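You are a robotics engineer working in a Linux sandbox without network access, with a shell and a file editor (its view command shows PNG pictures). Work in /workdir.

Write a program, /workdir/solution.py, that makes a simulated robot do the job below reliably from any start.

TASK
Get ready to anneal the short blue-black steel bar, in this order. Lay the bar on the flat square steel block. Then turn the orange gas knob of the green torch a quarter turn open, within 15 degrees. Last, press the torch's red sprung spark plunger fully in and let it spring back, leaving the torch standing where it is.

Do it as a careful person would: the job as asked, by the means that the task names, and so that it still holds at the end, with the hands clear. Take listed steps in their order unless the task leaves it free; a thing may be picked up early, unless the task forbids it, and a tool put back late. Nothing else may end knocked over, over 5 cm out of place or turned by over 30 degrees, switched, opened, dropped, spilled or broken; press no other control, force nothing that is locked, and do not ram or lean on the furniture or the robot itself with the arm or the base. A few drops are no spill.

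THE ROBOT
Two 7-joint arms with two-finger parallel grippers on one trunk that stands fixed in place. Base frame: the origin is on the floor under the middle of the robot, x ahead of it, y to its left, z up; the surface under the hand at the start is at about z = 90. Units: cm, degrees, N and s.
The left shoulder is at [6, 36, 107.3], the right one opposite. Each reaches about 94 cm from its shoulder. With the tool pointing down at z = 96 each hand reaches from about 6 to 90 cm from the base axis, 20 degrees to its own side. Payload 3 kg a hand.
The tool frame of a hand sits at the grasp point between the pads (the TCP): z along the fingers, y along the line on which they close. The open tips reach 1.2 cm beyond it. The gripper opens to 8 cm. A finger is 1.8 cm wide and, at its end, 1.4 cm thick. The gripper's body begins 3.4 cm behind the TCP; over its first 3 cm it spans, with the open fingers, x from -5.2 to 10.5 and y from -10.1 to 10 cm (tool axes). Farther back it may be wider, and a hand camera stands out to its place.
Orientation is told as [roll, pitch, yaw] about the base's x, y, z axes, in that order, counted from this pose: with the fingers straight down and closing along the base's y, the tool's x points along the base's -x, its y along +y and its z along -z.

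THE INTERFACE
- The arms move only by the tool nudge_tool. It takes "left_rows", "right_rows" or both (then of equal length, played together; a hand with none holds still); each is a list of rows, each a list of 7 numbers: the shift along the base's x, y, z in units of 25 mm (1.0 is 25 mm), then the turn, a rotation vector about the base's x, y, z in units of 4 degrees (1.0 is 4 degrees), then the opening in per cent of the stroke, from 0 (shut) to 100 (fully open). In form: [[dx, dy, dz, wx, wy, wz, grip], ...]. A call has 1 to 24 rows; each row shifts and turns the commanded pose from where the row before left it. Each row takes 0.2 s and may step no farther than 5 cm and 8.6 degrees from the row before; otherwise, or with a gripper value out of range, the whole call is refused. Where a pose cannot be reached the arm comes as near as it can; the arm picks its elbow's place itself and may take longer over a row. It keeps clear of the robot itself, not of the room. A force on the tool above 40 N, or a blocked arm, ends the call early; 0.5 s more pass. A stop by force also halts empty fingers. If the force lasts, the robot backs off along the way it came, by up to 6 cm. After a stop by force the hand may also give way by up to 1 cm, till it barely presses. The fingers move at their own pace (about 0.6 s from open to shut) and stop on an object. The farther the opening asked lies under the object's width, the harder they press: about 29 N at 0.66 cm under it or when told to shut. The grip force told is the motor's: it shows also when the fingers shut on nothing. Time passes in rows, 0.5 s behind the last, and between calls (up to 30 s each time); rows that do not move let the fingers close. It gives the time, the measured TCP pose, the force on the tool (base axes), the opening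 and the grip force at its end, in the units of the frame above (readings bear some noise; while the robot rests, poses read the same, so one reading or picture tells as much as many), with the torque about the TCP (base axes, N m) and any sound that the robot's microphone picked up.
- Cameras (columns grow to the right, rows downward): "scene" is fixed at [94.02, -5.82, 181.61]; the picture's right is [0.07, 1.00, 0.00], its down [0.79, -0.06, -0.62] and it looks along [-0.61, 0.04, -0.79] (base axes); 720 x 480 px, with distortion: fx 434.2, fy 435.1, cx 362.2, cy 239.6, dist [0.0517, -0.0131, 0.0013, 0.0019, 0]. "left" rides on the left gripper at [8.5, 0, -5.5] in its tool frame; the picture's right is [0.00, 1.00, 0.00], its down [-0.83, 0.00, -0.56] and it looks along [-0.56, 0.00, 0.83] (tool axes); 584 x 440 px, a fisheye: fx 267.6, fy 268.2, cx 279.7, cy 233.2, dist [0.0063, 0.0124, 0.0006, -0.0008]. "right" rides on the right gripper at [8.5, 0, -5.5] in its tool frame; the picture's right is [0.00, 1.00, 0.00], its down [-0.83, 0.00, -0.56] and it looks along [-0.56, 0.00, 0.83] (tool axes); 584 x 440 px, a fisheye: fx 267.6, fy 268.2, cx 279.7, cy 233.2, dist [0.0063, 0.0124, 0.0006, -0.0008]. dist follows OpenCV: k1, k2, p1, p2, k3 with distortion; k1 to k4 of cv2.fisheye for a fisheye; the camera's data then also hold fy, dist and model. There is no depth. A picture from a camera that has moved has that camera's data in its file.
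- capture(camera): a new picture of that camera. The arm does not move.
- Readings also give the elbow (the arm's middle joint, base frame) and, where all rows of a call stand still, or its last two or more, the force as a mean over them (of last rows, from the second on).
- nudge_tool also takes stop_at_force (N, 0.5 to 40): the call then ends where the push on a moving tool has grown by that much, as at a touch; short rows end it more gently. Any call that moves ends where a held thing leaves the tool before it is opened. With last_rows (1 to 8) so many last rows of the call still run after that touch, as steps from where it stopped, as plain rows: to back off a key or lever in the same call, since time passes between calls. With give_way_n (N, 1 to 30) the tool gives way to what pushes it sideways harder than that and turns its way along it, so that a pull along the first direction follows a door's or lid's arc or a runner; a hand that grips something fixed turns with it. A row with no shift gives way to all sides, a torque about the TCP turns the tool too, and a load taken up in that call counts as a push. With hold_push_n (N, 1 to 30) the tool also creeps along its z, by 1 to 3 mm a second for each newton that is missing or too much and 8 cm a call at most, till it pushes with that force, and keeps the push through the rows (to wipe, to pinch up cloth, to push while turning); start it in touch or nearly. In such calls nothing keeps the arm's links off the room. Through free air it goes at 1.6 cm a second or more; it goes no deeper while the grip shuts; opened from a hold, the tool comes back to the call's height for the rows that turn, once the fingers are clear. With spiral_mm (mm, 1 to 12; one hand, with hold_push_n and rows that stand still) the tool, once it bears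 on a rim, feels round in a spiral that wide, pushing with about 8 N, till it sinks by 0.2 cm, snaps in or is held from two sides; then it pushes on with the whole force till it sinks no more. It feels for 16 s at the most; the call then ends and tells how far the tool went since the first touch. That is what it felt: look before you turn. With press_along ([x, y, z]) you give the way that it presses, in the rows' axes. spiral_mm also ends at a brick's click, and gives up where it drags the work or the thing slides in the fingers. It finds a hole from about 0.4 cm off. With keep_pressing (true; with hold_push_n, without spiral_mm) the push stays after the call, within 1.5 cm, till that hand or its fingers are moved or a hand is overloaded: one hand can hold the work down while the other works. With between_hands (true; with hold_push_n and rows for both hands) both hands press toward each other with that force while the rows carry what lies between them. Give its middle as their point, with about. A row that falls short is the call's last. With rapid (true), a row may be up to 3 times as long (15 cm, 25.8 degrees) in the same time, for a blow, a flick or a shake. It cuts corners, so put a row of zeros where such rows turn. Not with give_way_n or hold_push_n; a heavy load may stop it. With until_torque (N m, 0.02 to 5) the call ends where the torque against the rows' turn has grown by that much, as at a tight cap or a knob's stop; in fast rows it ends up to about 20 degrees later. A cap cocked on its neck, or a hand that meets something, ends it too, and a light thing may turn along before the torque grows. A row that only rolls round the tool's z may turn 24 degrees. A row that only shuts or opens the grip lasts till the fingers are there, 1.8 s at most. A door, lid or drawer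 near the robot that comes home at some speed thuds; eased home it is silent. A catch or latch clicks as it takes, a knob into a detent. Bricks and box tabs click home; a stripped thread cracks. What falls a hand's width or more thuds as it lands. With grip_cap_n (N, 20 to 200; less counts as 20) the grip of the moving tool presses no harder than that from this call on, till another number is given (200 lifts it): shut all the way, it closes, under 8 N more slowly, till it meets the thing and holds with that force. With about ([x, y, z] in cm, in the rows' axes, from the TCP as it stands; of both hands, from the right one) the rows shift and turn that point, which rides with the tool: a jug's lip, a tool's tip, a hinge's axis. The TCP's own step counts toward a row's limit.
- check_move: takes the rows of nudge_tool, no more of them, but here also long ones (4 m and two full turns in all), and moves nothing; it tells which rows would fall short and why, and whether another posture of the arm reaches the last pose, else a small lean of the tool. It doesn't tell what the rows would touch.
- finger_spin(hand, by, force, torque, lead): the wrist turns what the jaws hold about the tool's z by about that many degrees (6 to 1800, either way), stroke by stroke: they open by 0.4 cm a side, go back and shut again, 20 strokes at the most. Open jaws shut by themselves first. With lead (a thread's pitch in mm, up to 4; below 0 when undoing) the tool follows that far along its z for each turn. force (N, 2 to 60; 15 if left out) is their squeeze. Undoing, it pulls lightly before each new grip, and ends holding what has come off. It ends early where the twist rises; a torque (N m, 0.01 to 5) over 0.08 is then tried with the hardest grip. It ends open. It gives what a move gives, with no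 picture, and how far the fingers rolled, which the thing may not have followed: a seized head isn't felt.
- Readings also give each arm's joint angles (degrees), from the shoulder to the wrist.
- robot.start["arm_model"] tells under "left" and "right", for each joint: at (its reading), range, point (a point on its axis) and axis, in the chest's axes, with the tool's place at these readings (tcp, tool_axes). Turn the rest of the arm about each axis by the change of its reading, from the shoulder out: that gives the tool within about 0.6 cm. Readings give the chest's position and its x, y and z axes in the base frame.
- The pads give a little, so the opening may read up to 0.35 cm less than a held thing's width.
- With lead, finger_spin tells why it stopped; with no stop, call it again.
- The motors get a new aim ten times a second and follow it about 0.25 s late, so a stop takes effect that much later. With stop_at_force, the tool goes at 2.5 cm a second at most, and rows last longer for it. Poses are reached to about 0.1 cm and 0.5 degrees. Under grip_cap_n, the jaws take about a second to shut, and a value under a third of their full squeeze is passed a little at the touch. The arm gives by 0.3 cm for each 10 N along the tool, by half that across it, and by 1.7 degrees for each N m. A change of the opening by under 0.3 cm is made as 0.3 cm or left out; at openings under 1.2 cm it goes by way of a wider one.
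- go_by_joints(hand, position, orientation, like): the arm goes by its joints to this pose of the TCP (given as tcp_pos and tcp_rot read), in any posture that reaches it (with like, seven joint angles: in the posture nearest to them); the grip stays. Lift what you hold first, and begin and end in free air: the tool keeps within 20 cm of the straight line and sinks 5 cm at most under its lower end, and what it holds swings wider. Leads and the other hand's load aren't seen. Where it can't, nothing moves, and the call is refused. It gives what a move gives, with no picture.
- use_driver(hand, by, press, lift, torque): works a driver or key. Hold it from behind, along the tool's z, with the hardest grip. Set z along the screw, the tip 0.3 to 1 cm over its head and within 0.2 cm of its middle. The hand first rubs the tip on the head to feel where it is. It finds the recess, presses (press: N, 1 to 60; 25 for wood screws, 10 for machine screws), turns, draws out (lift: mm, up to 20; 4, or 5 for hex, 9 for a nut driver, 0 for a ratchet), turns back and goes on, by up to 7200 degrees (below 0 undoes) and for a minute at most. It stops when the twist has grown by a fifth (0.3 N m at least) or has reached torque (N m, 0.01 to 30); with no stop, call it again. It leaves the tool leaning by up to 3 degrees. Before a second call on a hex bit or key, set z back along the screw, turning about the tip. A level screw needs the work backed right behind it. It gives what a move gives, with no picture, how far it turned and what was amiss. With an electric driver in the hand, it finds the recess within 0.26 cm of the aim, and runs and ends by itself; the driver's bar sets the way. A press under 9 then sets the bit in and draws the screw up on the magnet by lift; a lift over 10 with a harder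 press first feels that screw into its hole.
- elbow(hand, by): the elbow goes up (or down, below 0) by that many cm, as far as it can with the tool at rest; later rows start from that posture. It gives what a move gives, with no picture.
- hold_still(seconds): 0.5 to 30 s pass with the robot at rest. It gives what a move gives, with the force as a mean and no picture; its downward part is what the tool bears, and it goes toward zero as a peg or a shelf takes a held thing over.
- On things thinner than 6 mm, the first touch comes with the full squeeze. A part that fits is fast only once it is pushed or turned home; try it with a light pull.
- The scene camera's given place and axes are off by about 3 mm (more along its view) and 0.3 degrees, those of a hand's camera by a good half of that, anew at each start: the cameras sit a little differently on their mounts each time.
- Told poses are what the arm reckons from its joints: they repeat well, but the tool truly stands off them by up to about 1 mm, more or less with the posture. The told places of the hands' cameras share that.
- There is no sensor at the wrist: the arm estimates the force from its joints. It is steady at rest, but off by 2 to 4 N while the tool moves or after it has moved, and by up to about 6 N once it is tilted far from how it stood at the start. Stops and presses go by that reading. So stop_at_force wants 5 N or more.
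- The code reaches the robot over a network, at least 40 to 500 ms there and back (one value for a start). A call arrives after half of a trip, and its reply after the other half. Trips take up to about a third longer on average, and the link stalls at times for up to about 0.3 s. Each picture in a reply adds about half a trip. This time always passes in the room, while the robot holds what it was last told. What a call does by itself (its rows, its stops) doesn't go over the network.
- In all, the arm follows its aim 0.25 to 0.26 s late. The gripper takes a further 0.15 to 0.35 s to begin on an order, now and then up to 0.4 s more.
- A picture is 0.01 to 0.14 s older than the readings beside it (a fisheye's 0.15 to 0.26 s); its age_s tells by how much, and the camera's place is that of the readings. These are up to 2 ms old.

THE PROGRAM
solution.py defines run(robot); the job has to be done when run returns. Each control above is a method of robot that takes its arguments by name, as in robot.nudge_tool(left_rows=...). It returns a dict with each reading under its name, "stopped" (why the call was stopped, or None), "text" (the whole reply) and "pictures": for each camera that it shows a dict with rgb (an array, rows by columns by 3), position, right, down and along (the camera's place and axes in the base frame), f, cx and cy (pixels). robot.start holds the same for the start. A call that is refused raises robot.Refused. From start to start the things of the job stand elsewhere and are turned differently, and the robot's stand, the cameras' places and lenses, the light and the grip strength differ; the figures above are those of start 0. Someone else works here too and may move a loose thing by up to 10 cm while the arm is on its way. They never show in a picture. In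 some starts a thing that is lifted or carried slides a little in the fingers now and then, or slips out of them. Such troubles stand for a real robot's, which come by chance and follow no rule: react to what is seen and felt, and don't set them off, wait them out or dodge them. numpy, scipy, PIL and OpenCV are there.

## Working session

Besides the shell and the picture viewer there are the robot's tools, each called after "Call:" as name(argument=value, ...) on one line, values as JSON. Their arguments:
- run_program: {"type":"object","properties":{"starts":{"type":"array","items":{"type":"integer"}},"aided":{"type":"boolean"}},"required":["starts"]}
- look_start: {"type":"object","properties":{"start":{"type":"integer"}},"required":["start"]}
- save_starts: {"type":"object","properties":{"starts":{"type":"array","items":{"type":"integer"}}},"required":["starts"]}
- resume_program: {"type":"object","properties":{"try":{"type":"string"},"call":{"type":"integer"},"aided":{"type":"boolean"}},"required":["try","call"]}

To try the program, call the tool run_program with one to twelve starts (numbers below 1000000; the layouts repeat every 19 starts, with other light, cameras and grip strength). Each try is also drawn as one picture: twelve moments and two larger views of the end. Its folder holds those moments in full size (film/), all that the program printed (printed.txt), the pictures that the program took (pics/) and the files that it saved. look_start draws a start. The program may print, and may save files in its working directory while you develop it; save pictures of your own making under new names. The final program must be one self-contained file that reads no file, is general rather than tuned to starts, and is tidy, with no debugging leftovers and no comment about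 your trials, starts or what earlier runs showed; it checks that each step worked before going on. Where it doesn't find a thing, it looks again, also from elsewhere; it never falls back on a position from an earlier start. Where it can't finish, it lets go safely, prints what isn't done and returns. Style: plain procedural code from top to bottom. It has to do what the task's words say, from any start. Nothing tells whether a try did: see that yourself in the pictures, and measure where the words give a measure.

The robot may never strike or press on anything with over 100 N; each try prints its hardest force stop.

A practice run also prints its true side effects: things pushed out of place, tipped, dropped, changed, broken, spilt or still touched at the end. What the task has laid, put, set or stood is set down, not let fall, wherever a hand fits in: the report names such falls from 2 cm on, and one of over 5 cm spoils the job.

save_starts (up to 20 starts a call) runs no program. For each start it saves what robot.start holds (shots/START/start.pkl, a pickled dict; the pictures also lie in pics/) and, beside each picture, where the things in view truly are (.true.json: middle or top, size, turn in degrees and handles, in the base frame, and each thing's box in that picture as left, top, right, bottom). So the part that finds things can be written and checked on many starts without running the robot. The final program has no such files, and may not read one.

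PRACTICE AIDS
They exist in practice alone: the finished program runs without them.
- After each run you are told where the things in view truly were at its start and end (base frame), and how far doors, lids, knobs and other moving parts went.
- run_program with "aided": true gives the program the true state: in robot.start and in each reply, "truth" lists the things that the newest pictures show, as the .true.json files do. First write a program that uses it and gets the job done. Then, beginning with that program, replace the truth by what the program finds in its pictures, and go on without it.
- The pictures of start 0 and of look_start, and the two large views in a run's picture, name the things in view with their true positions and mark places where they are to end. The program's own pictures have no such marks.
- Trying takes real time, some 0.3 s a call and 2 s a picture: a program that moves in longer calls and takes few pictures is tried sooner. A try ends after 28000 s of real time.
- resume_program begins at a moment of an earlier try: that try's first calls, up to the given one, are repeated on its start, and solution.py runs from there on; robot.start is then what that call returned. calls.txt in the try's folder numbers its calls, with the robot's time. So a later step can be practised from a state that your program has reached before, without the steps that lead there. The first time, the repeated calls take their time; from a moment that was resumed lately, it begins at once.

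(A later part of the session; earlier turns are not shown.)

View /workdir/v/sc0.png

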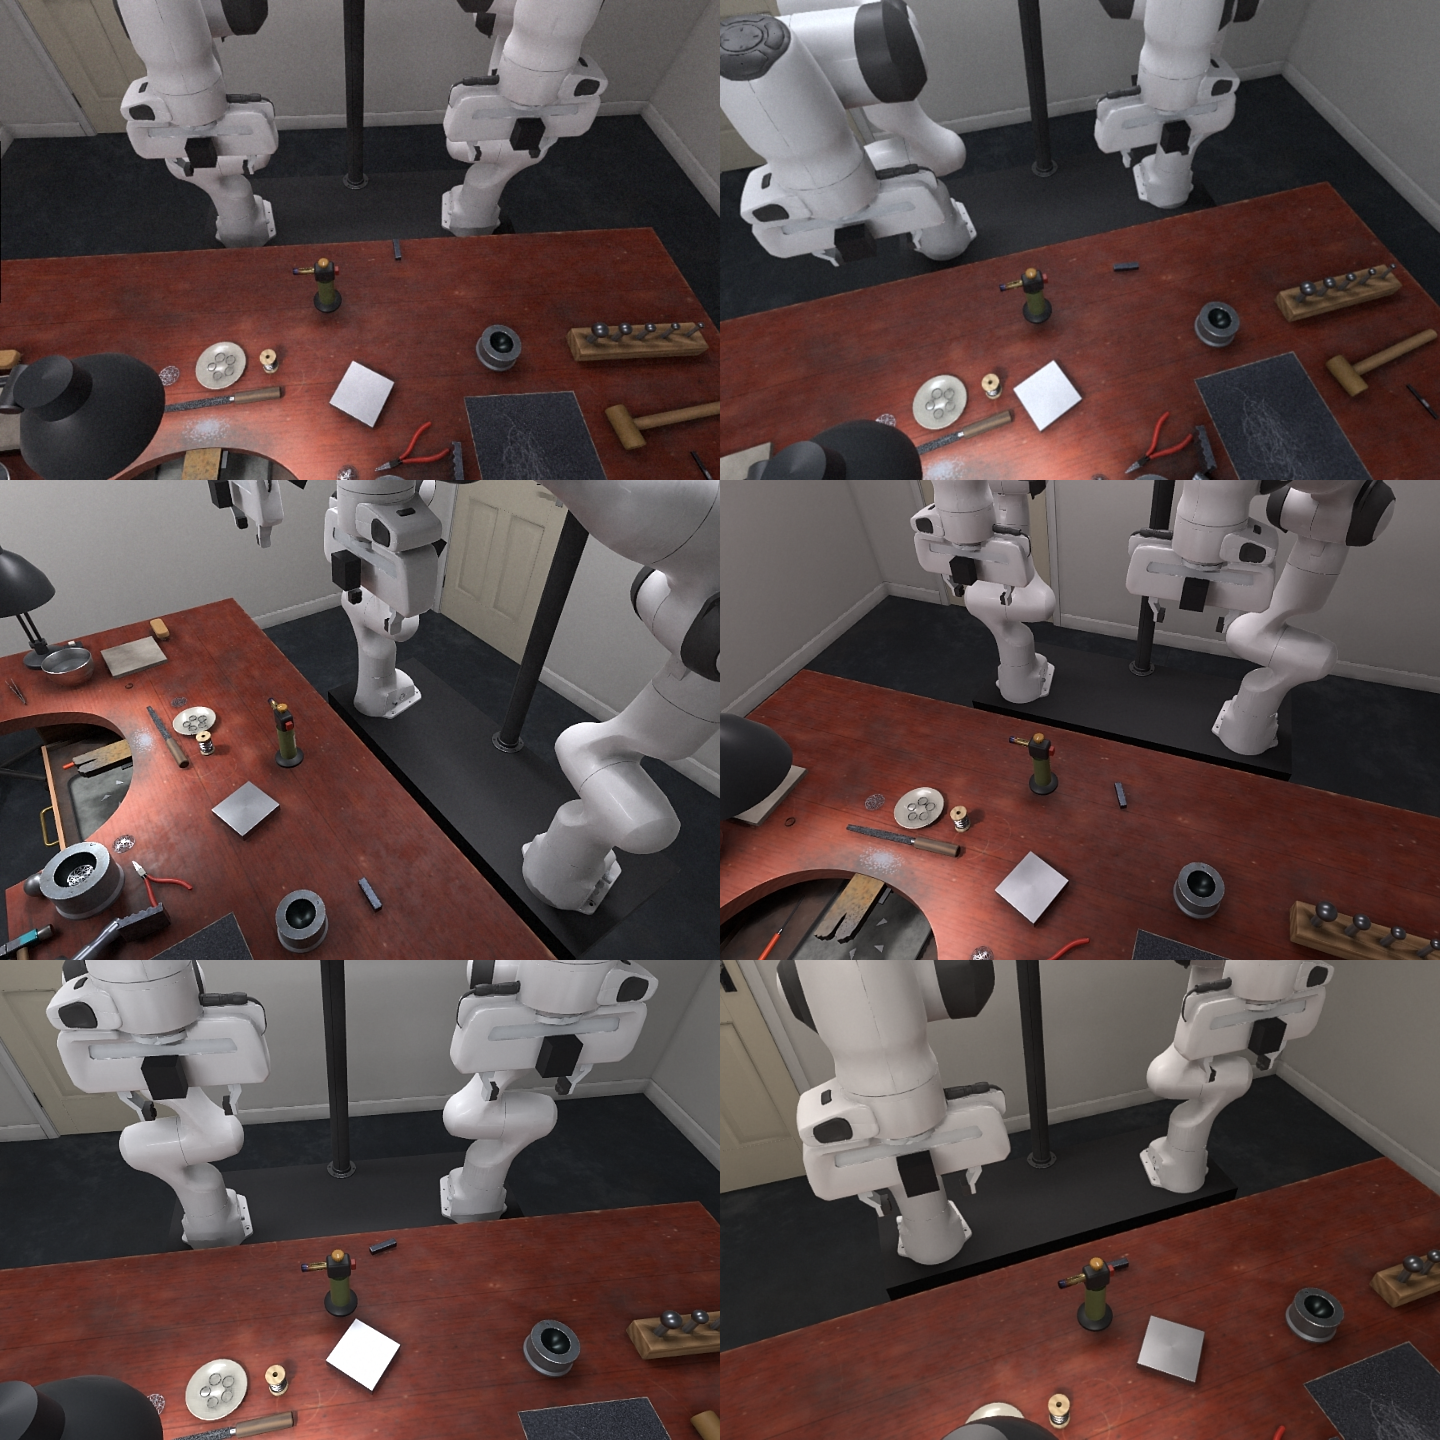

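View /workdir/v/sc1.png

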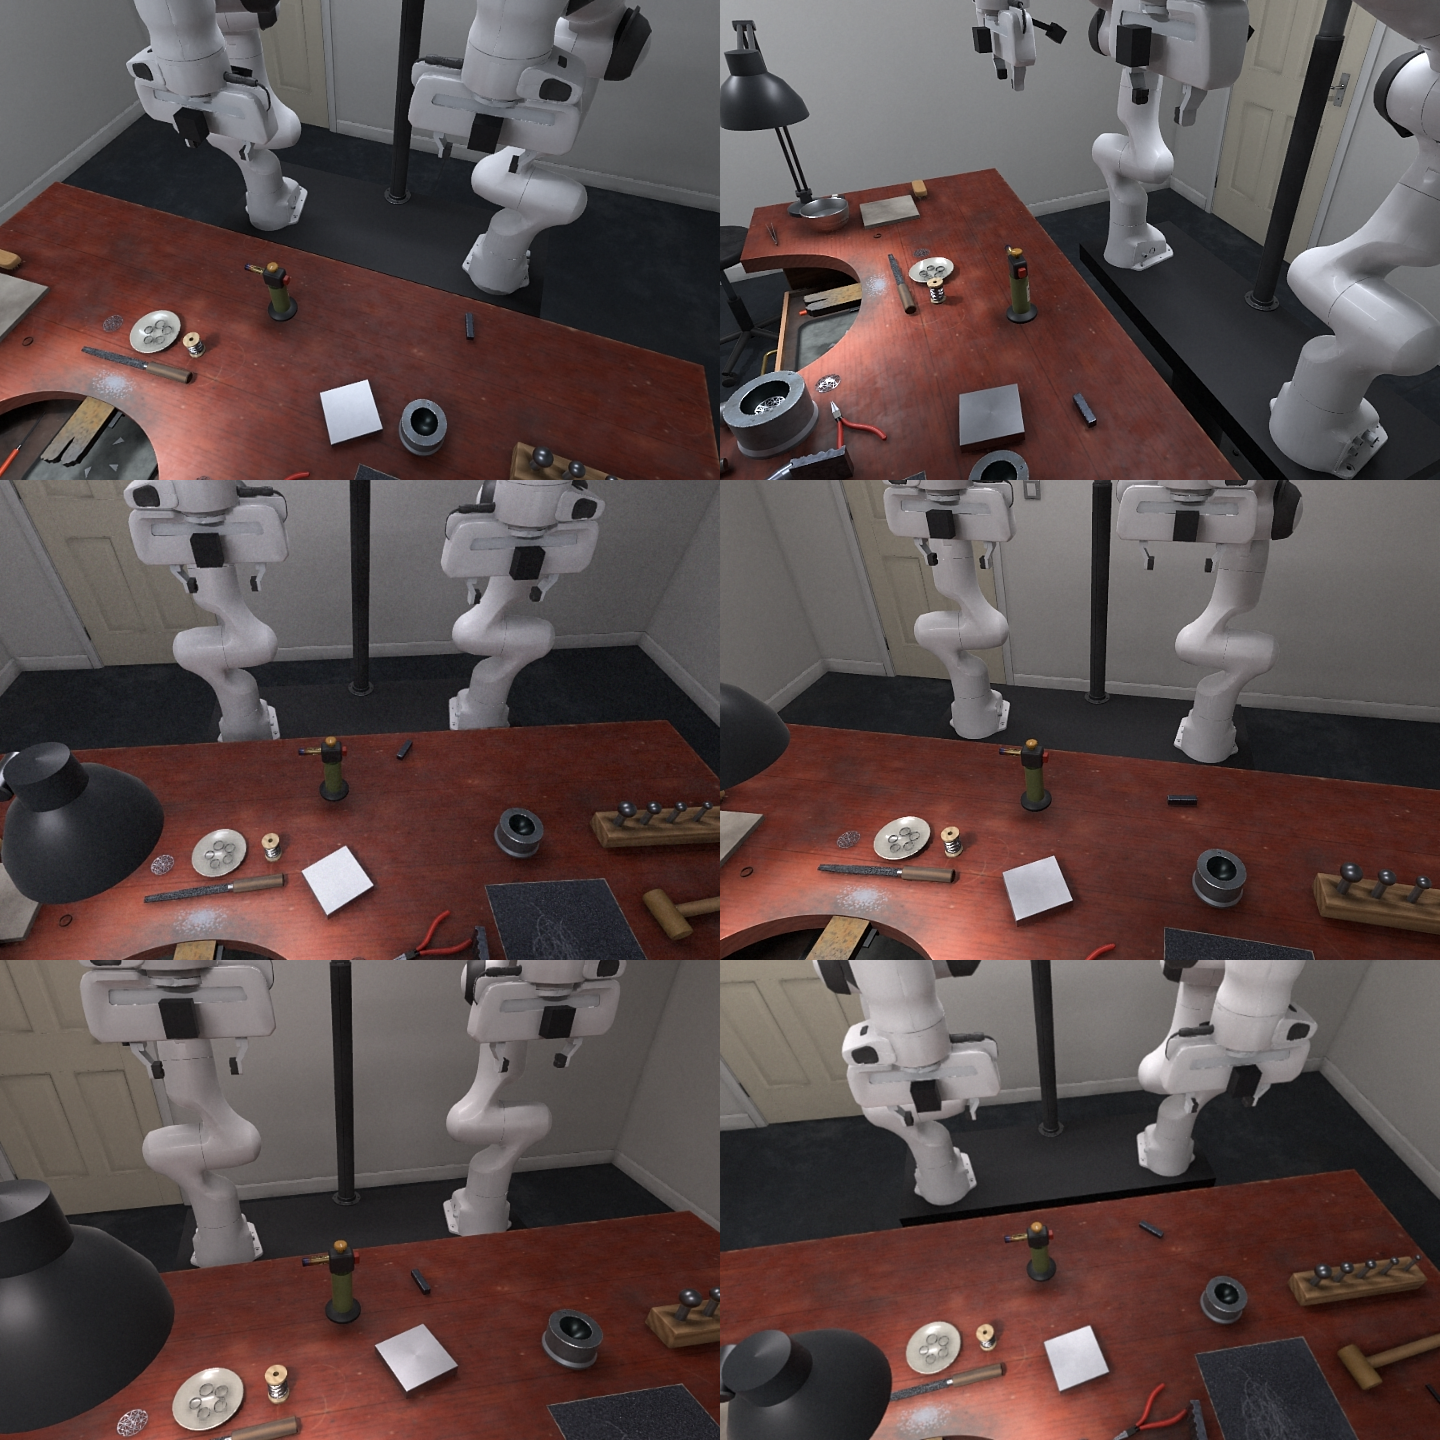

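View /workdir/v/sc2.png

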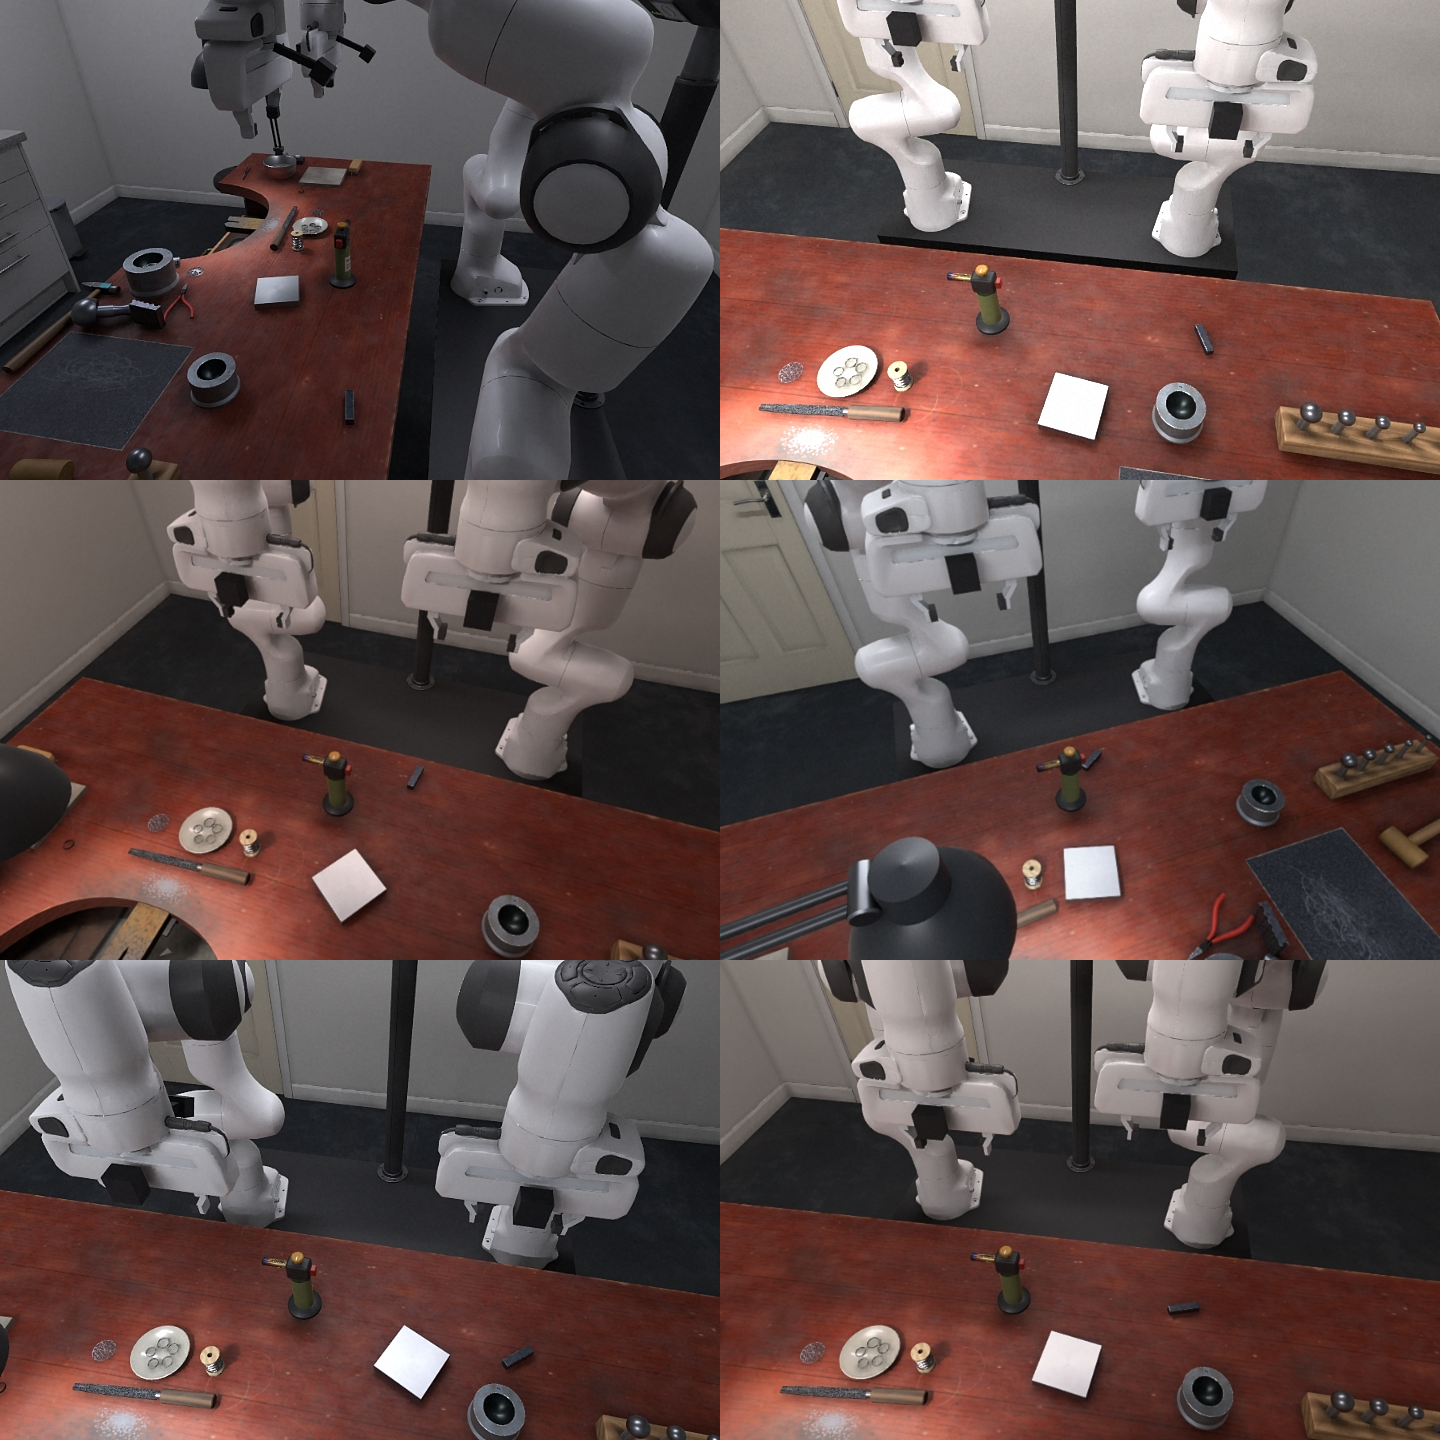

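```bash
cd /workdir; cat > lib0.py <<'E'
import numpy as np, cv2, pickle
from scipy.spatial.transform import Rotation as Rot
R0=np.diag([-1.,1.,-1.])
def axes_of(rpy): return Rot.from_euler('xyz',rpy,degrees=True).as_matrix()@R0
S={}
def note(r):
    S.update({k:v for k,v in r.items()}); return r
def pose(h): return np.array(S[h+'_tcp_pos'],float), axes_of(S[h+'_tcp_rot'])
def rows_to(h,p,R,grip,step=4.0,turn=8.0):
    p0,Ra=pose(h)
    d=np.array(p,float)-p0; w=Rot.from_matrix(R@Ra.T).as_rotvec(degrees=True)
    n=max(1,int(np.ceil(max(np.linalg.norm(d)/step,np.linalg.norm(w)/turn))))
    return [[*map(float,d/n/2.5),*map(float,w/n/4),grip]]*n
def move(robot,h,p,R,grip,step=4.0,turn=8.0,**kw):
    rows=rows_to(h,p,R,grip,step,turn)
    for i in range(0,len(rows),24):
        r=note(robot.nudge_tool(**{h+'_rows':rows[i:i+24]},**kw))
        if r['stopped']: break
    print('move',h,np.round(p,2),'->',r[h+'_tcp_pos'],r[h+'_tcp_rot'],'F',r[h+'_wrist_force'],'T',r[h+'_torque'],'w',r[h+'_width'],r[h+'_finger_force'],r['stopped'],list(r['pictures']),r[h+'_joint angles'])
    return r
E
cat lib0.py > solution.py; cat >> solution.py <<'E'
def run(robot):
    note(robot.start)
    print(robot.start['truth'])
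    K=np.array([40.5,-10,105.6])
    out=[]
    def snap(h):
        r=note(robot.capture(camera=h)); out.append(r['pictures'][h]); print(r['text'])
    r=move(robot,'left',[40,35,135],axes_of([0,0,0]),100); print(r['text'])
    for dz in (16,8,4):
        move(robot,'right',K+[0,0,dz],axes_of([0,0,0]),100); snap('right')
    move(robot,'right',K+[0,0,8],axes_of([0,0,0]),100)
    move(robot,'right',K+[0,0,8],axes_of([0,0,-90]),100); snap('right')
    move(robot,'right',K+[0,5,4],axes_of([0,0,-90]),100); snap('right')
    move(robot,'right',K+[0,0,8],axes_of([0,0,0]),100)
    move(robot,'right',K+[-8,0,8],axes_of([0,0,0]),100)
    move(robot,'right',K+[-6,0,-2],axes_of([0,-25,0]),100); snap('right')
    move(robot,'right',K+[-8,0,8],axes_of([0,0,0]),100)
    move(robot,'right',K+[-4,0,8],axes_of([0,34,0]),100); snap('right')
    move(robot,'right',K+[0,0,8],axes_of([0,0,0]),100)
    move(robot,'right',K+[0,-5,6],axes_of([0,0,90]),100); snap('right')
    pickle.dump(out,open('views.pkl','wb'))
E
```

```text
(no output)
```

Call:
run_program(starts=[0], aided=true)

```text
start 0: the program ran to its end; ended at 25 s after 22 calls; force stops 0; side effects: none; picture: runs/002_start0/film.png
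truly, at the start (base frame, cm): blued steel bar middle [26.8, 8.4, 90.7], turned -180.0 degrees; steel bench block top [63.6, -3.2, 92.0], turned -38.0 degrees; gas knob middle [40.5, -10.0, 105.6], turned to 0.0 degrees (shut 0.0, open 90.0); spark button middle [40.5, -7.3, 102.5], slid to -0.0 (shut 0.0, open 0.5); butane torch middle [40.5, -11.7, 97.2], turned -90.0 degrees; binding wire spool middle [56.0, -22.5, 92.5], turned -90.0 degrees
truly, at the end (base frame, cm): blued steel bar middle [26.8, 8.4, 90.7], turned -180.0 degrees; steel bench block top [63.6, -3.2, 92.0], turned -38.0 degrees; gas knob middle [40.5, -10.0, 105.6], turned to 0.0 degrees (shut 0.0, open 90.0); spark button middle [40.5, -7.3, 102.5], slid to -0.0 (shut 0.0, open 0.5); butane torch middle [40.5, -11.7, 97.2], turned -90.0 degrees; binding wire spool middle [56.0, -22.5, 92.5], turned -90.0 degrees; silver ring middle [54.3, -31.3, 90.6], turned -90.0 degrees; silver ring middle [53.5, -33.7, 90.6], turned -90.0 degrees; silver ring middle [56.7, -31.3, 90.6], turned -90.0 degrees; parts dish middle [55.5, -33.0, 90.9], turned -90.0 degrees; hand file middle [63.0, -32.5, 91.1], turned -86.0 degrees; silver ring middle [55.5, -35.1, 90.6], turned -90.0 degrees; silver ring middle [57.5, -33.7, 90.6], turned -90.0 degrees; steel bench block middle [63.6, -3.2, 91.0], turned -32.0 degrees; pendant blank middle [56.5, -44.0, 90.1], turned -90.0 degrees; medium ball punch middle [56.0, 46.6, 95.5], turned -90.0 degrees
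truly, parts that move: gas knob turns from 0 (shut) to 90 (open) degrees: 0 at the start, 0 to 0 on the way, 0 at the end; spark button slides from 0 (shut) to 5 (open) mm: -0 at the start, -0 to -0 on the way, -0 at the end; chain-nose pliers handle turns from 0 (shut) to 28 (open) degrees: 0 at the start, 0 to 0 on the way, 0 at the end
0]
chest position: [0.01, -0.02, 107.31]
chest axes: [[1.0, 0.0001, -0.0001], [-0.0001, 1.0, 0.0001], [0.0001, -0.0001, 1.0]]
move right [ 40.5 -10.  121.6] -> [40.42, -9.99, 121.69] [-0.1, 0.1, 0.0] F [0.1, 0.7, -0.7] T [0.03, -0.17, 0.04] w 8.0 0.1 None [] [13.4, -24.6, 19.1, 120.9, 7.9, 82.7, 29.8]
taken
move right [ 40.5 -10.  113.6] -> [40.57, -10.03, 113.45] [0.0, 0.2, 0.0] F [-0.5, -1.3, -0.4] T [0.3, -0.12, 0.2] w 8.0 0.0 None [] [13.8, -24.0, 20.2, 132.3, 8.7, 70.7, 29.5]
taken
move right [ 40.5 -10.  109.6] -> [40.51, -9.95, 109.67] [0.0, -0.4, 0.0] F [1.9, 0.7, 0.7] T [0.06, 0.29, 0.03] w 8.0 0.1 None [] [14.0, -22.9, 21.1, 137.2, 8.7, 64.3, 29.8]
taken
move right [ 40.5 -10.  113.6] -> [40.47, -10.01, 113.57] [0.1, 0.1, 0.0] F [0.0, 0.9, -3.0] T [0.11, 0.11, -0.01] w 8.0 0.0 None [] [14.0, -24.2, 20.1, 132.5, 8.7, 70.7, 29.6]
move right [ 40.5 -10.  113.6] -> [40.48, -9.99, 113.59] [0.3, -0.1, -90.1] F [0.8, 1.1, 1.2] T [-0.04, 0.25, -0.09] w 8.0 0.0 None [] [-2.0, -27.8, 33.7, 132.2, 15.6, 72.0, 113.7]
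taken
move right [ 40.5  -5.  109.6] -> [40.48, -5.05, 109.55] [-0.3, -0.3, -90.0] F [1.4, -0.2, 0.7] T [0.12, 0.22, 0.06] w 8.0 0.0 None [] [-5.2, -21.4, 43.1, 131.2, 15.8, 66.1, 119.2]
taken
move right [ 40.5 -10.  113.6] -> [40.54, -9.93, 113.66] [0.1, 0.4, 0.2] F [1.3, 1.2, -0.5] T [-0.06, 0.23, -0.1] w 8.0 0.1 None [] [10.7, -24.4, 22.9, 132.0, 10.2, 71.3, 28.1]
move right [ 32.5 -10.  113.6] -> [32.4, -10.04, 113.57] [-0.2, 0.1, 0.0] F [1.3, -0.6, -0.3] T [0.18, 0.1, -0.08] w 8.0 0.1 None [] [15.5, -37.5, 23.9, 141.2, 14.7, 74.6, 30.9]
move right [ 34.5 -10.  103.6] -> [34.58, -9.94, 103.7] [0.0, -25.0, -0.2] F [-0.4, -0.1, -1.4] T [0.07, -0.22, 0.1] w 8.0 0.0 None [] [12.9, -41.6, 38.2, 163.0, 10.8, 34.5, 39.5]
taken
move right [ 32.5 -10.  113.6] -> [32.53, -10.02, 113.54] [0.4, -0.1, 0.3] F [-1.3, 1.4, 0.5] T [-0.13, 0.09, -0.23] w 8.0 0.0 None [] [16.3, -37.4, 23.1, 141.5, 14.6, 73.9, 30.6]
move right [ 36.5 -10.  113.6] -> [36.43, -10.07, 113.56] [-0.5, 34.1, -0.5] F [-1.7, 1.6, -0.6] T [0.08, 0.34, 0.01] w 8.0 0.1 None [] [13.1, -10.1, 16.8, 118.7, 18.8, 101.4, 27.9]
taken
move right [ 40.5 -10.  113.6] -> [40.53, -9.99, 113.68] [-0.2, 0.2, 0.5] F [-2.4, 1.0, -1.7] T [-0.06, -0.03, -0.02] w 8.0 0.1 None [] [13.3, -24.1, 20.8, 132.0, 8.7, 71.2, 29.0]
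move right [ 40.5 -15.  111.6] -> [40.52, -15.06, 111.56] [0.3, -0.2, 90.0] F [-0.8, -0.4, -0.5] T [0.06, 0.09, -0.01] w 8.0 0.1 None [] [27.5, -27.1, 3.2, 139.3, 1.9, 67.9, -60.4]
taken
```

```bash
cd /workdir; ls -R runs/002_start0 | head -50; cat runs/002_start0/calls.txt | cut -c1-200; python3 -c "
import pickle,cv2,numpy as np,glob
v=pickle.load(open(glob.glob('runs/002_start0/**/views.pkl',recursive=True)[0],'rb'))
ims=[p['rgb'][:,:,::-1] for p in v]
cv2.imwrite('v/a.png',np.vstack([np.hstack(ims[i*2:i*2+2]) for i in range(4)]))
"
```

```text
runs/002_start0:
calls.txt
film
film.png
pics
printed.txt
solution.py
views.pkl

runs/002_start0/film:
00_0s.png
01_0s.png
02_6s.png
03_6s.png
04_11s.png
05_11s.png
06_17s.png
07_17s.png
08_25s.png
09_25s.png
10_25s.png
11_25s.png

runs/002_start0/pics:
000_left.json
000_left.png
000_right.json
000_right.png
000_scene.json
000_scene.png
003_right.json
003_right.png
005_right.json
005_right.png
008_right.json
008_right.png
011_right.json
011_right.png
014_right.json
014_right.png
019_right.json
019_right.png
022_right.json
022_right.png
026_right.json
026_right.png
1 1.6 s nudge_tool
2 3.2 s nudge_tool
3 3.3 s capture
4 4.5 s nudge_tool
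5 4.7 s capture
6 5.5 s nudge_tool
7 5.6 s capture
8 6.5 s nudge_tool
9 9.7 s nudge_tool
10 9.8 s capture
11 10.8 s nudge_tool
12 10.9 s capture
13 14.0 s nudge_tool
14 15.2 s nudge_tool
15 16.7 s nudge_tool
16 16.8 s capture
17 18.3 s nudge_tool
18 19.9 s nudge_tool
19 20.0 s capture
20 21.6 s nudge_tool
21 24.6 s nudge_tool
22 24.7 s capture
```

View /workdir/v/a.png

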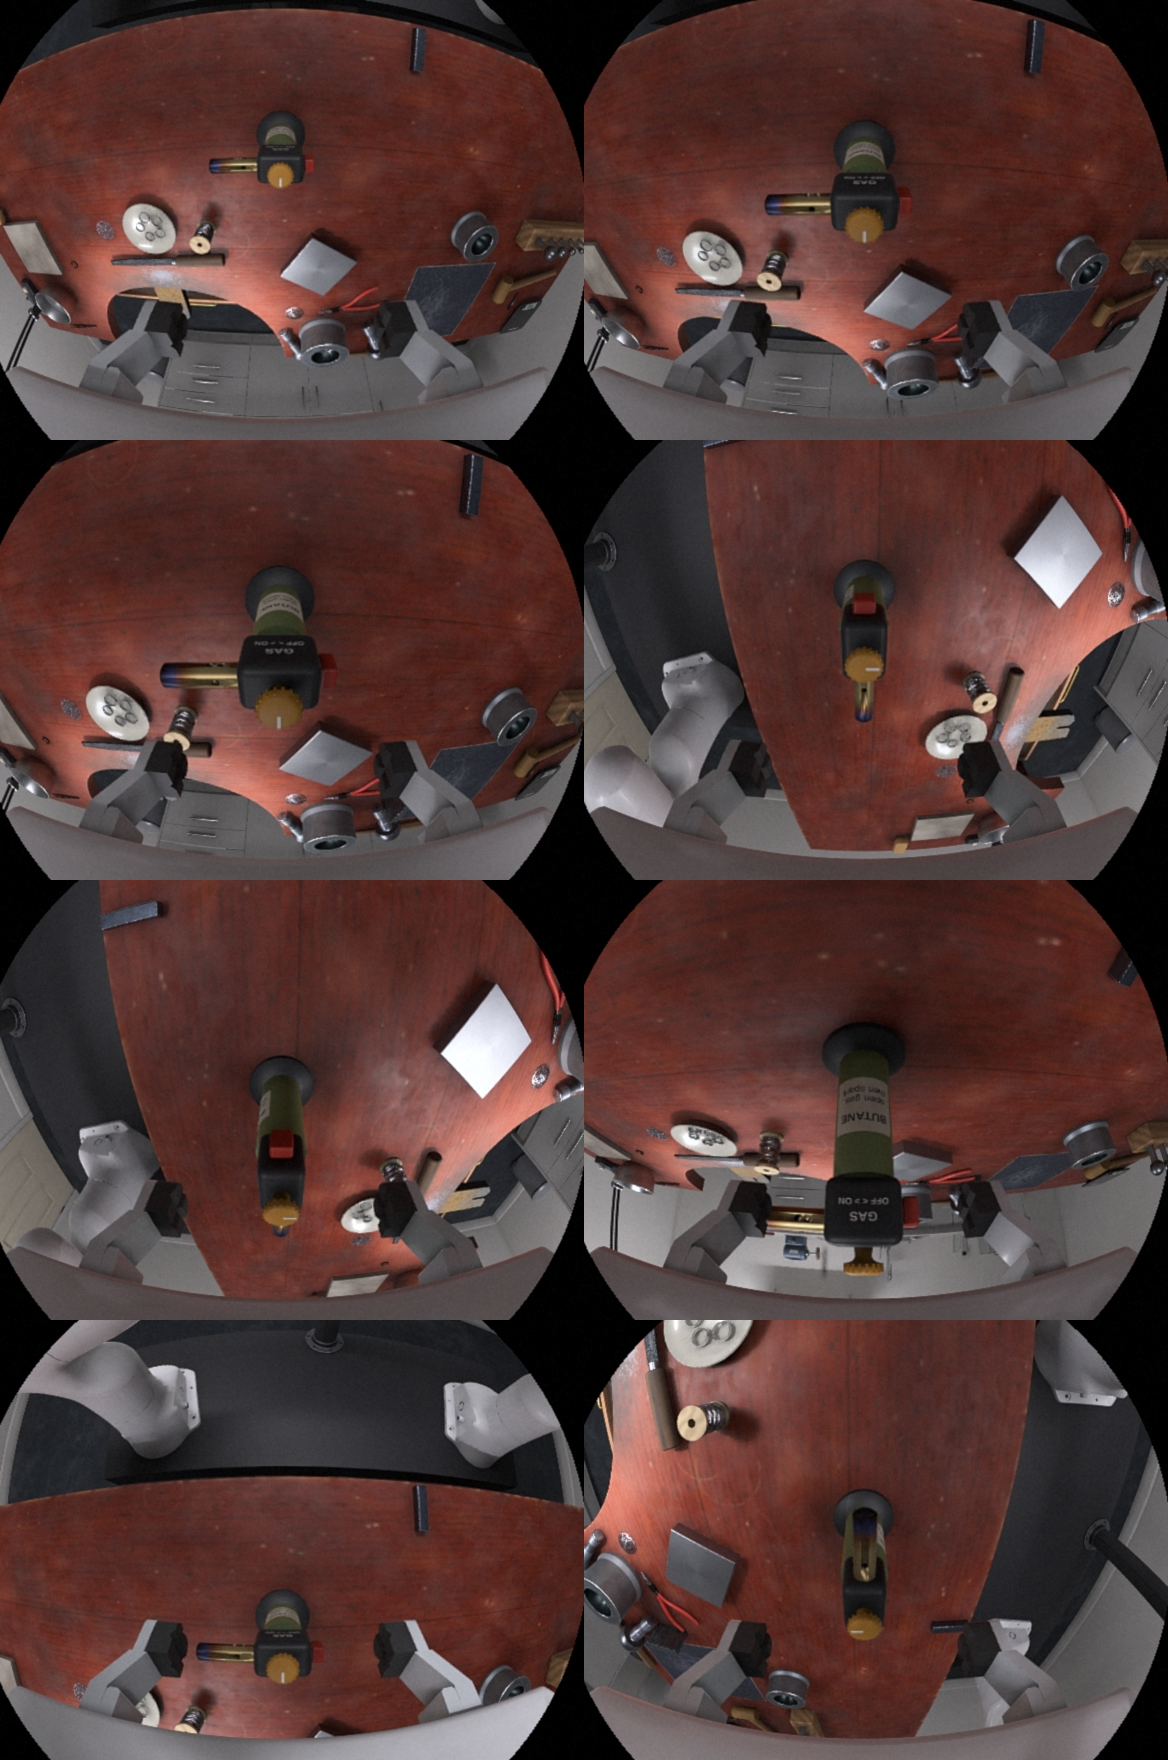

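```bash
cd /workdir; cat > devcam.py <<'E'
import numpy as np,cv2
def project(pic,P):
    P=np.asarray(P,float); d=P-np.asarray(pic['position'])
    x,y,z=d@np.asarray(pic['right']),d@np.asarray(pic['down']),d@np.asarray(pic['along'])
    k=pic['dist']
    if pic['model']=='fisheye':
        r=np.hypot(x,y)+1e-9; t=np.arctan2(r,z); t2=t*t
        s=t*(1+t2*(k[0]+t2*(k[1]+t2*(k[2]+t2*k[3]))))/r
        u,v=x*s,y*s
    else:
        z=np.maximum(z,1e-3);x,y=x/z,y/z;r2=x*x+y*y;s=1+r2*(k[0]+r2*(k[1]+r2*k[4]))
        u=x*s+2*k[2]*x*y+k[3]*(r2+2*x*x);v=y*s+k[2]*(r2+2*y*y)+2*k[3]*x*y
    return np.stack([pic['cx']+pic['f']*u,pic['cy']+pic['fy']*v],-1)
def plane(pic,c,a,b,half,res,grid=True,gain=1.5):
    n=int(2*half/res); t=(np.arange(n)-n//2)*res
    P=np.array(c,float)+t[None,:,None]*np.array(a,float)+t[:,None,None]*np.array(b,float)
    uv=project(pic,P).astype(np.float32)
    im=cv2.remap(np.ascontiguousarray(pic['rgb'][:,:,::-1]),uv[...,0],uv[...,1],cv2.INTER_CUBIC)
    im=np.clip(im*float(gain),0,255).astype(np.uint8)
    if grid:
        for i in range(-int(half),int(half)+1):
            for j in range(-int(half),int(half)+1):
                cv2.circle(im,(n//2+int(round(i/res)),n//2+int(round(j/res))),3 if i==j==0 else 1,(255,255,0),-1)
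    return im
E
python3 -c "
from devcam import *
import pickle
v=pickle.load(open('runs/002_start0/views.pkl','rb'))
a=plane(v[5],[40.5,-10,103],[0,-1,0],[0,0,-1],5,1/60)
b=plane(v[5],[39.1,-10,103],[0,-1,0],[0,0,-1],5,1/60)
c=plane(v[4],[40.5,-6.8,103],[-1,0,0],[0,0,-1],5,1/60,gain=2)
d=plane(v[6],[40.5,-10,104.2],[0,-1,0],[-1,0,0],5,1/60,gain=2)
e=plane(v[2],[40.5,-10,106.5],[0,-1,0],[-1,0,0],5,1/60)
f=plane(v[7],[40.5,-12.2,103],[1,0,0],[0,0,-1],5,1/60,gain=2)
cv2.imwrite('v/a.png',np.vstack([np.hstack([a,b,c]),np.hstack([d,e,f])]))
"
```

```text
(no output)
```

View /workdir/v/a.png

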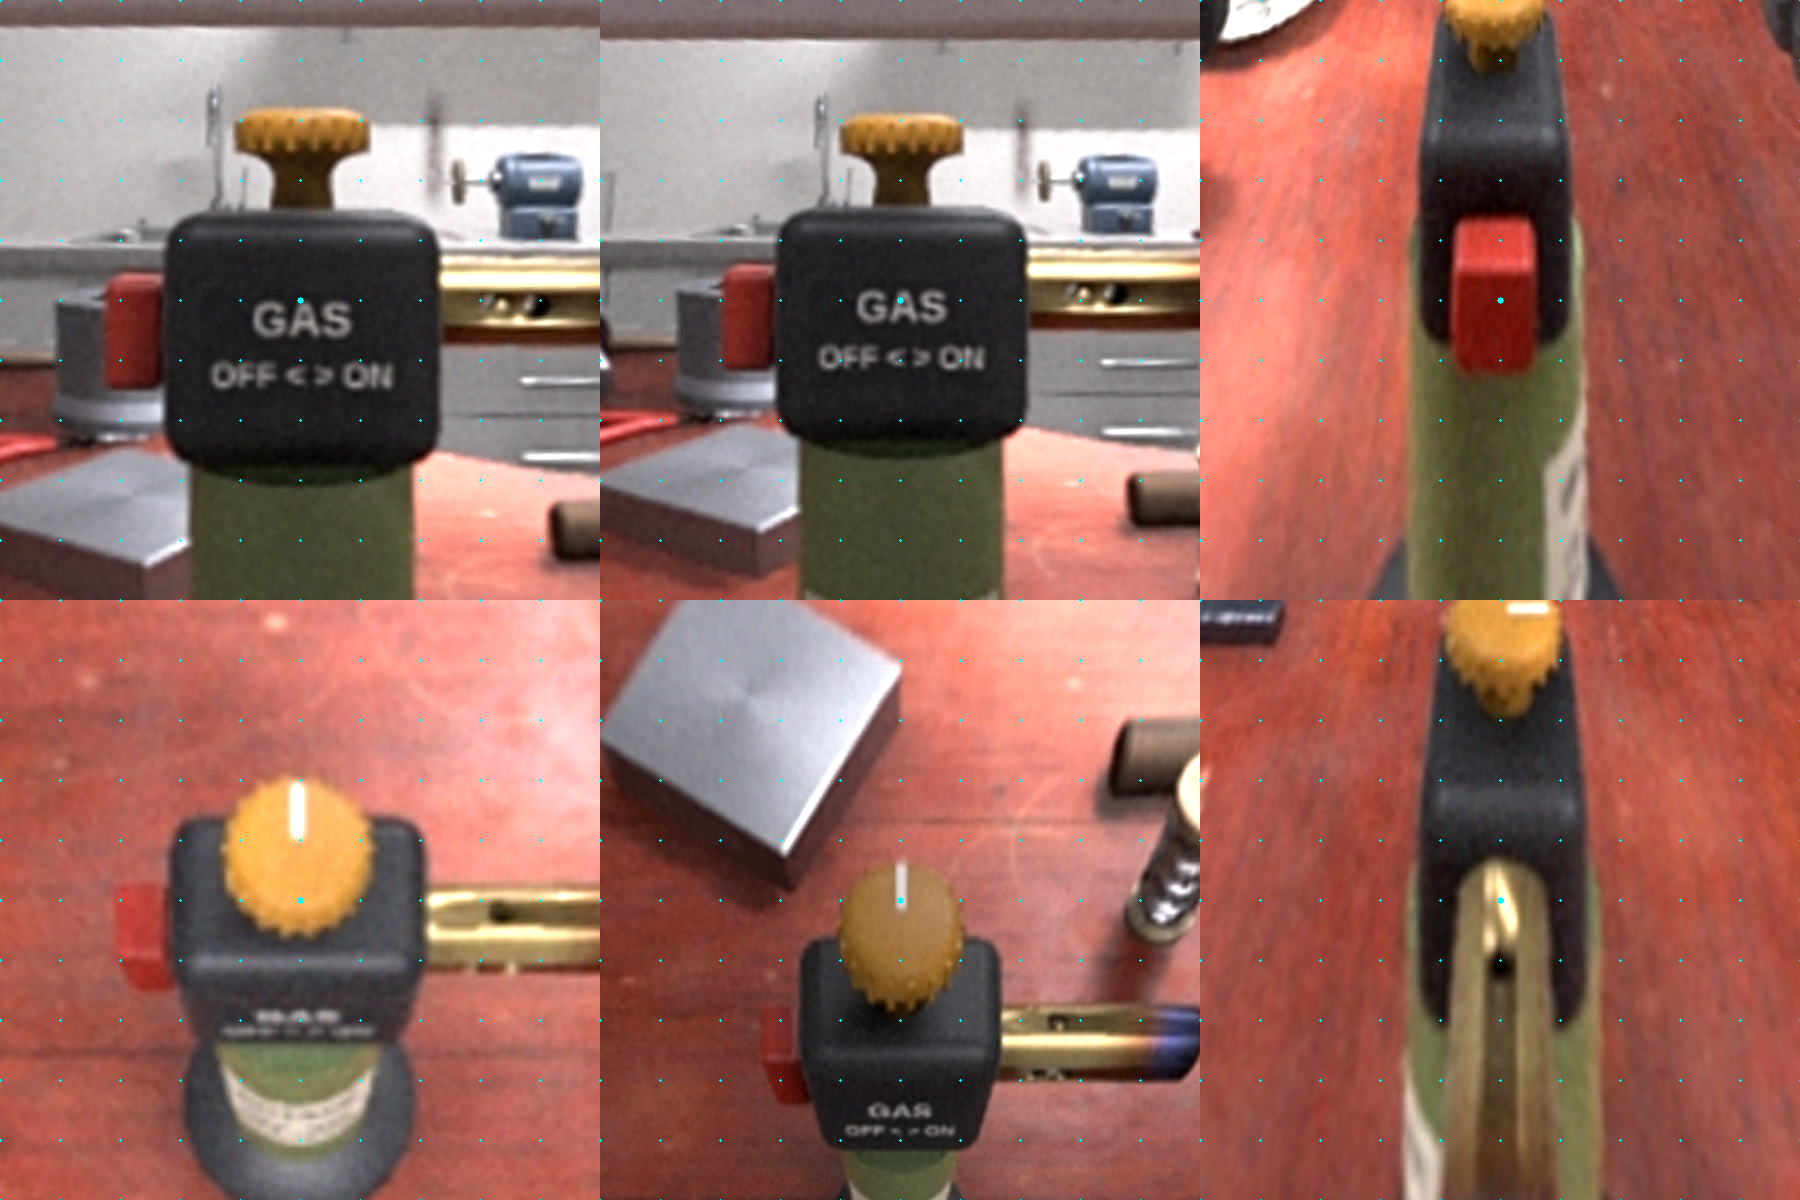

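```bash
cd /workdir; cat >> lib0.py <<'E'
def truth(robot,cam='scene',names=('gas knob','spark button','butane torch')):
    r=note(robot.capture(camera=cam))
    for t in r['truth']:
        if t['name'] in names: print('     ',t['name'],{k:t[k] for k in ('centre','now','yaw','tilt','axis') if k in t})
    return r['pictures'][cam]
E
cat lib0.py > solution.py; cat >> solution.py <<'E'
def run(robot):
    note(robot.start)
    K=np.array([40.5,-10,105.6])
    out=[]
    r=move(robot,'left',[40,35,135],axes_of([0,0,0]),100)
    move(robot,'right',K+[0,0,6],axes_of([0,0,-45]),60)
    move(robot,'right',K+[0,0,0.6],axes_of([0,0,-45]),60,step=1)
    move(robot,'right',K+[0,0,0.6],axes_of([0,0,-45]),35,step=1)
    r=move(robot,'right',K+[0,0,0.6],axes_of([0,0,-45]),0,step=1,grip_cap_n=20);print(r['text'])
    truth(robot)
    for a in (-35,-15,15,43):
        r=move(robot,'right',K+[0,0,0.6],axes_of([0,0,a]),0,turn=4)
        truth(robot)
    print(r['text'])
    move(robot,'right',K+[0,0,0.6],axes_of([0,0,43]),60)
    move(robot,'right',K+[0,0,6],axes_of([0,0,43]),60)
    move(robot,'right',K+[0,0,6],axes_of([0,0,0]),100)
    out.append(truth(robot,'right'))
    move(robot,'right',K+[0,6,6],axes_of([0,0,0]),0)
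    move(robot,'right',[40.5,-4,103.3],axes_of([0,0,0]),0,step=1)
    for y in (-5.1,-5.4,-5.7,-6.0,-6.3):
        r=move(robot,'right',[40.5,y,103.3],axes_of([0,0,0]),0,step=0.2)
        out.append(truth(robot,'right'))
    print(r['text'])
    move(robot,'right',[40.5,-4,103.3],axes_of([0,0,0]),0,step=0.2)
    move(robot,'right',K+[0,6,8],axes_of([0,0,0]),0)
    out.append(truth(robot,'right'))
    pickle.dump(out,open('views.pkl','wb'))
E
```

```text
(no output)
```

Call:
run_program(starts=[0], aided=true)

```text
start 0: the program ran to its end; ended at 35 s after 33 calls; force stops 0; side effects: none; picture: runs/003_start0/film.png
truly, at the start (base frame, cm): blued steel bar middle [26.8, 8.4, 90.7], turned -180.0 degrees; steel bench block top [63.6, -3.2, 92.0], turned -38.0 degrees; gas knob middle [40.5, -10.0, 105.6], turned to 0.0 degrees (shut 0.0, open 90.0); spark button middle [40.5, -7.3, 102.5], slid to -0.0 (shut 0.0, open 0.5); butane torch middle [40.5, -11.7, 97.2], turned -90.0 degrees; binding wire spool middle [56.0, -22.5, 92.5], turned -90.0 degrees
truly, at the end (base frame, cm): blued steel bar middle [26.8, 8.4, 90.7], turned -180.0 degrees; steel bench block top [63.6, -3.2, 92.0], turned -38.0 degrees; gas knob middle [40.5, -10.8, 105.6], turned to 65.8 degrees (shut 0.0, open 90.0); spark button middle [39.3, -8.3, 102.5], slid to -0.0 (shut 0.0, open 0.5); butane torch middle [41.2, -12.3, 97.2], turned -65.0 degrees; binding wire spool middle [56.0, -22.5, 92.5], turned -90.0 degrees; steel bench block middle [63.6, -3.2, 91.0], turned -32.0 degrees; silver ring middle [54.3, -31.3, 90.6], turned -90.0 degrees; hand file middle [63.0, -32.5, 91.1], turned -86.0 degrees; silver ring middle [56.7, -31.3, 90.6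], turned -90.0 degrees; silver ring middle [53.5, -33.7, 90.6], turned -90.0 degrees; parts dish middle [55.5, -33.0, 90.9], turned -90.0 degrees; medium doming die middle [56.0, 27.0, 92.6], turned -90.0 degrees; silver ring middle [57.5, -33.7, 90.6], turned -90.0 degrees; silver ring middle [55.5, -35.1, 90.6], turned -90.0 degrees; chain-nose pliers handle middle [73.6, 5.5, 90.4], turned to 0.0 degrees (shut 0.0, open 28.0)
truly, parts that move: gas knob turns from 0 (shut) to 90 (open) degrees: 0 at the start, 0 to 65.8 on the way, 65.8 at the end; spark button slides from 0 (shut) to 5 (open) mm: -0 at the start, -0 to -0 on the way, -0 at the end; chain-nose pliers handle turns from 0 (shut) to 28 (open) degrees: 0 at the start, 0 to 0 on the way, 0 at the end
13.0, -14.3, 27.7, 138.6, 8.1, 53.9, 35.2]
      gas knob {'centre': [40.5, -10.2, 105.6], 'now': 65.8, 'axis': [0.0, 0.0, 1.0]}
      spark button {'centre': [39.5, -7.6, 102.5], 'now': -0.0, 'axis': [0.38, -0.92, 0.0]}
      butane torch {'centre': [41.2, -11.7, 97.3], 'yaw': -67.0, 'tilt': 0}
move right [ 40.5  -6.  103.3] -> [40.48, -6.07, 103.29] [0.2, 0.1, 0.0] F [2.0, 2.6, 0.4] T [-0.28, 0.41, -0.08] w 0.0 17.8 None [] [12.9, -14.6, 27.2, 139.0, 8.5, 54.3, 34.4]
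      gas knob {'centre': [40.5, -10.6, 105.6], 'now': 65.8, 'axis': [0.0, -0.01, 1.0]}
      spark button {'centre': [39.4, -8.1, 102.5], 'now': -0.0, 'axis': [0.41, -0.91, -0.01]}
      butane torch {'centre': [41.2, -12.1, 97.3], 'yaw': -66.0, 'tilt': 0}
move right [ 40.5  -6.3 103.3] -> [40.44, -6.28, 103.28] [-0.2, 0.1, 0.0] F [-0.7, 1.1, 0.1] T [-0.01, 0.15, 0.1] w 0.0 17.0 None [] [12.8, -14.7, 27.2, 139.0, 8.1, 54.7, 34.6]
      gas knob {'centre': [40.5, -10.8, 105.6], 'now': 65.8, 'axis': [0.0, 0.0, 1.0]}
      spark button {'centre': [39.3, -8.3, 102.5], 'now': -0.0, 'axis': [0.42, -0.91, 0.0]}
      butane torch {'centre': [41.2, -12.3, 97.3], 'yaw': -65.0, 'tilt': 0}
t: 30.6
left_tcp_pos: [40.01, 35.0, 135.01]
left_tcp_rot: [0.0, 0.2, -0.2]
left_wrist_force: [-1.6, 2.3, 1.7]
left_torque: [-0.42, 0.02, -0.11]
left_width: 8.0
left_finger_force: 0.2
left_joint angles: [5.4, -32.4, -2.2, 108.3, -1.2, 104.3, 3.0]
left_elbow: [-3.88, 37.32, 138.42]
right_tcp_pos: [40.44, -6.28, 103.28]
right_tcp_rot: [-0.2, 0.1, 0.0]
right_wrist_force: [-0.7, 1.1, 0.1]
right_torque: [-0.01, 0.15, 0.1]
right_width: 0.0
right_finger_force: 17.0
right_joint angles: [12.8, -14.7, 27.2, 139.0, 8.1, 54.7, 34.6]
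right_elbow: [4.3, -32.48, 139.69]
right joints allow a turn about the tool's z of: [120.0, -250.0]
chest position: [-0.0, -0.0, 107.31]
chest axes: [[1.0, 0.0, 0.0], [0.0, 1.0, 0.0], [0.0, 0.0, 1.0]]
move right [ 40.5  -4.  103.3] -> [40.65, -3.97, 103.28] [-0.3, 0.1, 0.0] F [0.0, 1.7, 0.3] T [-0.12, -0.04, 0.19] w 0.0 18.0 None [] [13.1, -11.6, 29.0, 135.9, 6.7, 54.7, 37.7]
move right [ 40.5  -4.  113.6] -> [40.49, -4.04, 113.65] [0.3, -0.2, 0.0] F [1.1, 2.0, -2.1] T [0.03, 0.16, -0.24] w 0.0 17.6 None [] [13.5, -18.0, 26.4, 126.2, 8.5, 69.9, 35.8]
      gas knob {'centre': [40.5, -10.8, 105.6], 'now': 65.8, 'axis': [0.0, 0.0, 1.0]}
      spark button {'centre': [39.3, -8.3, 102.5], 'now': -0.0, 'axis': [0.42, -0.91, 0.0]}
      butane torch {'centre': [41.2, -12.3, 97.2], 'yaw': -65.0, 'tilt': 0}
```

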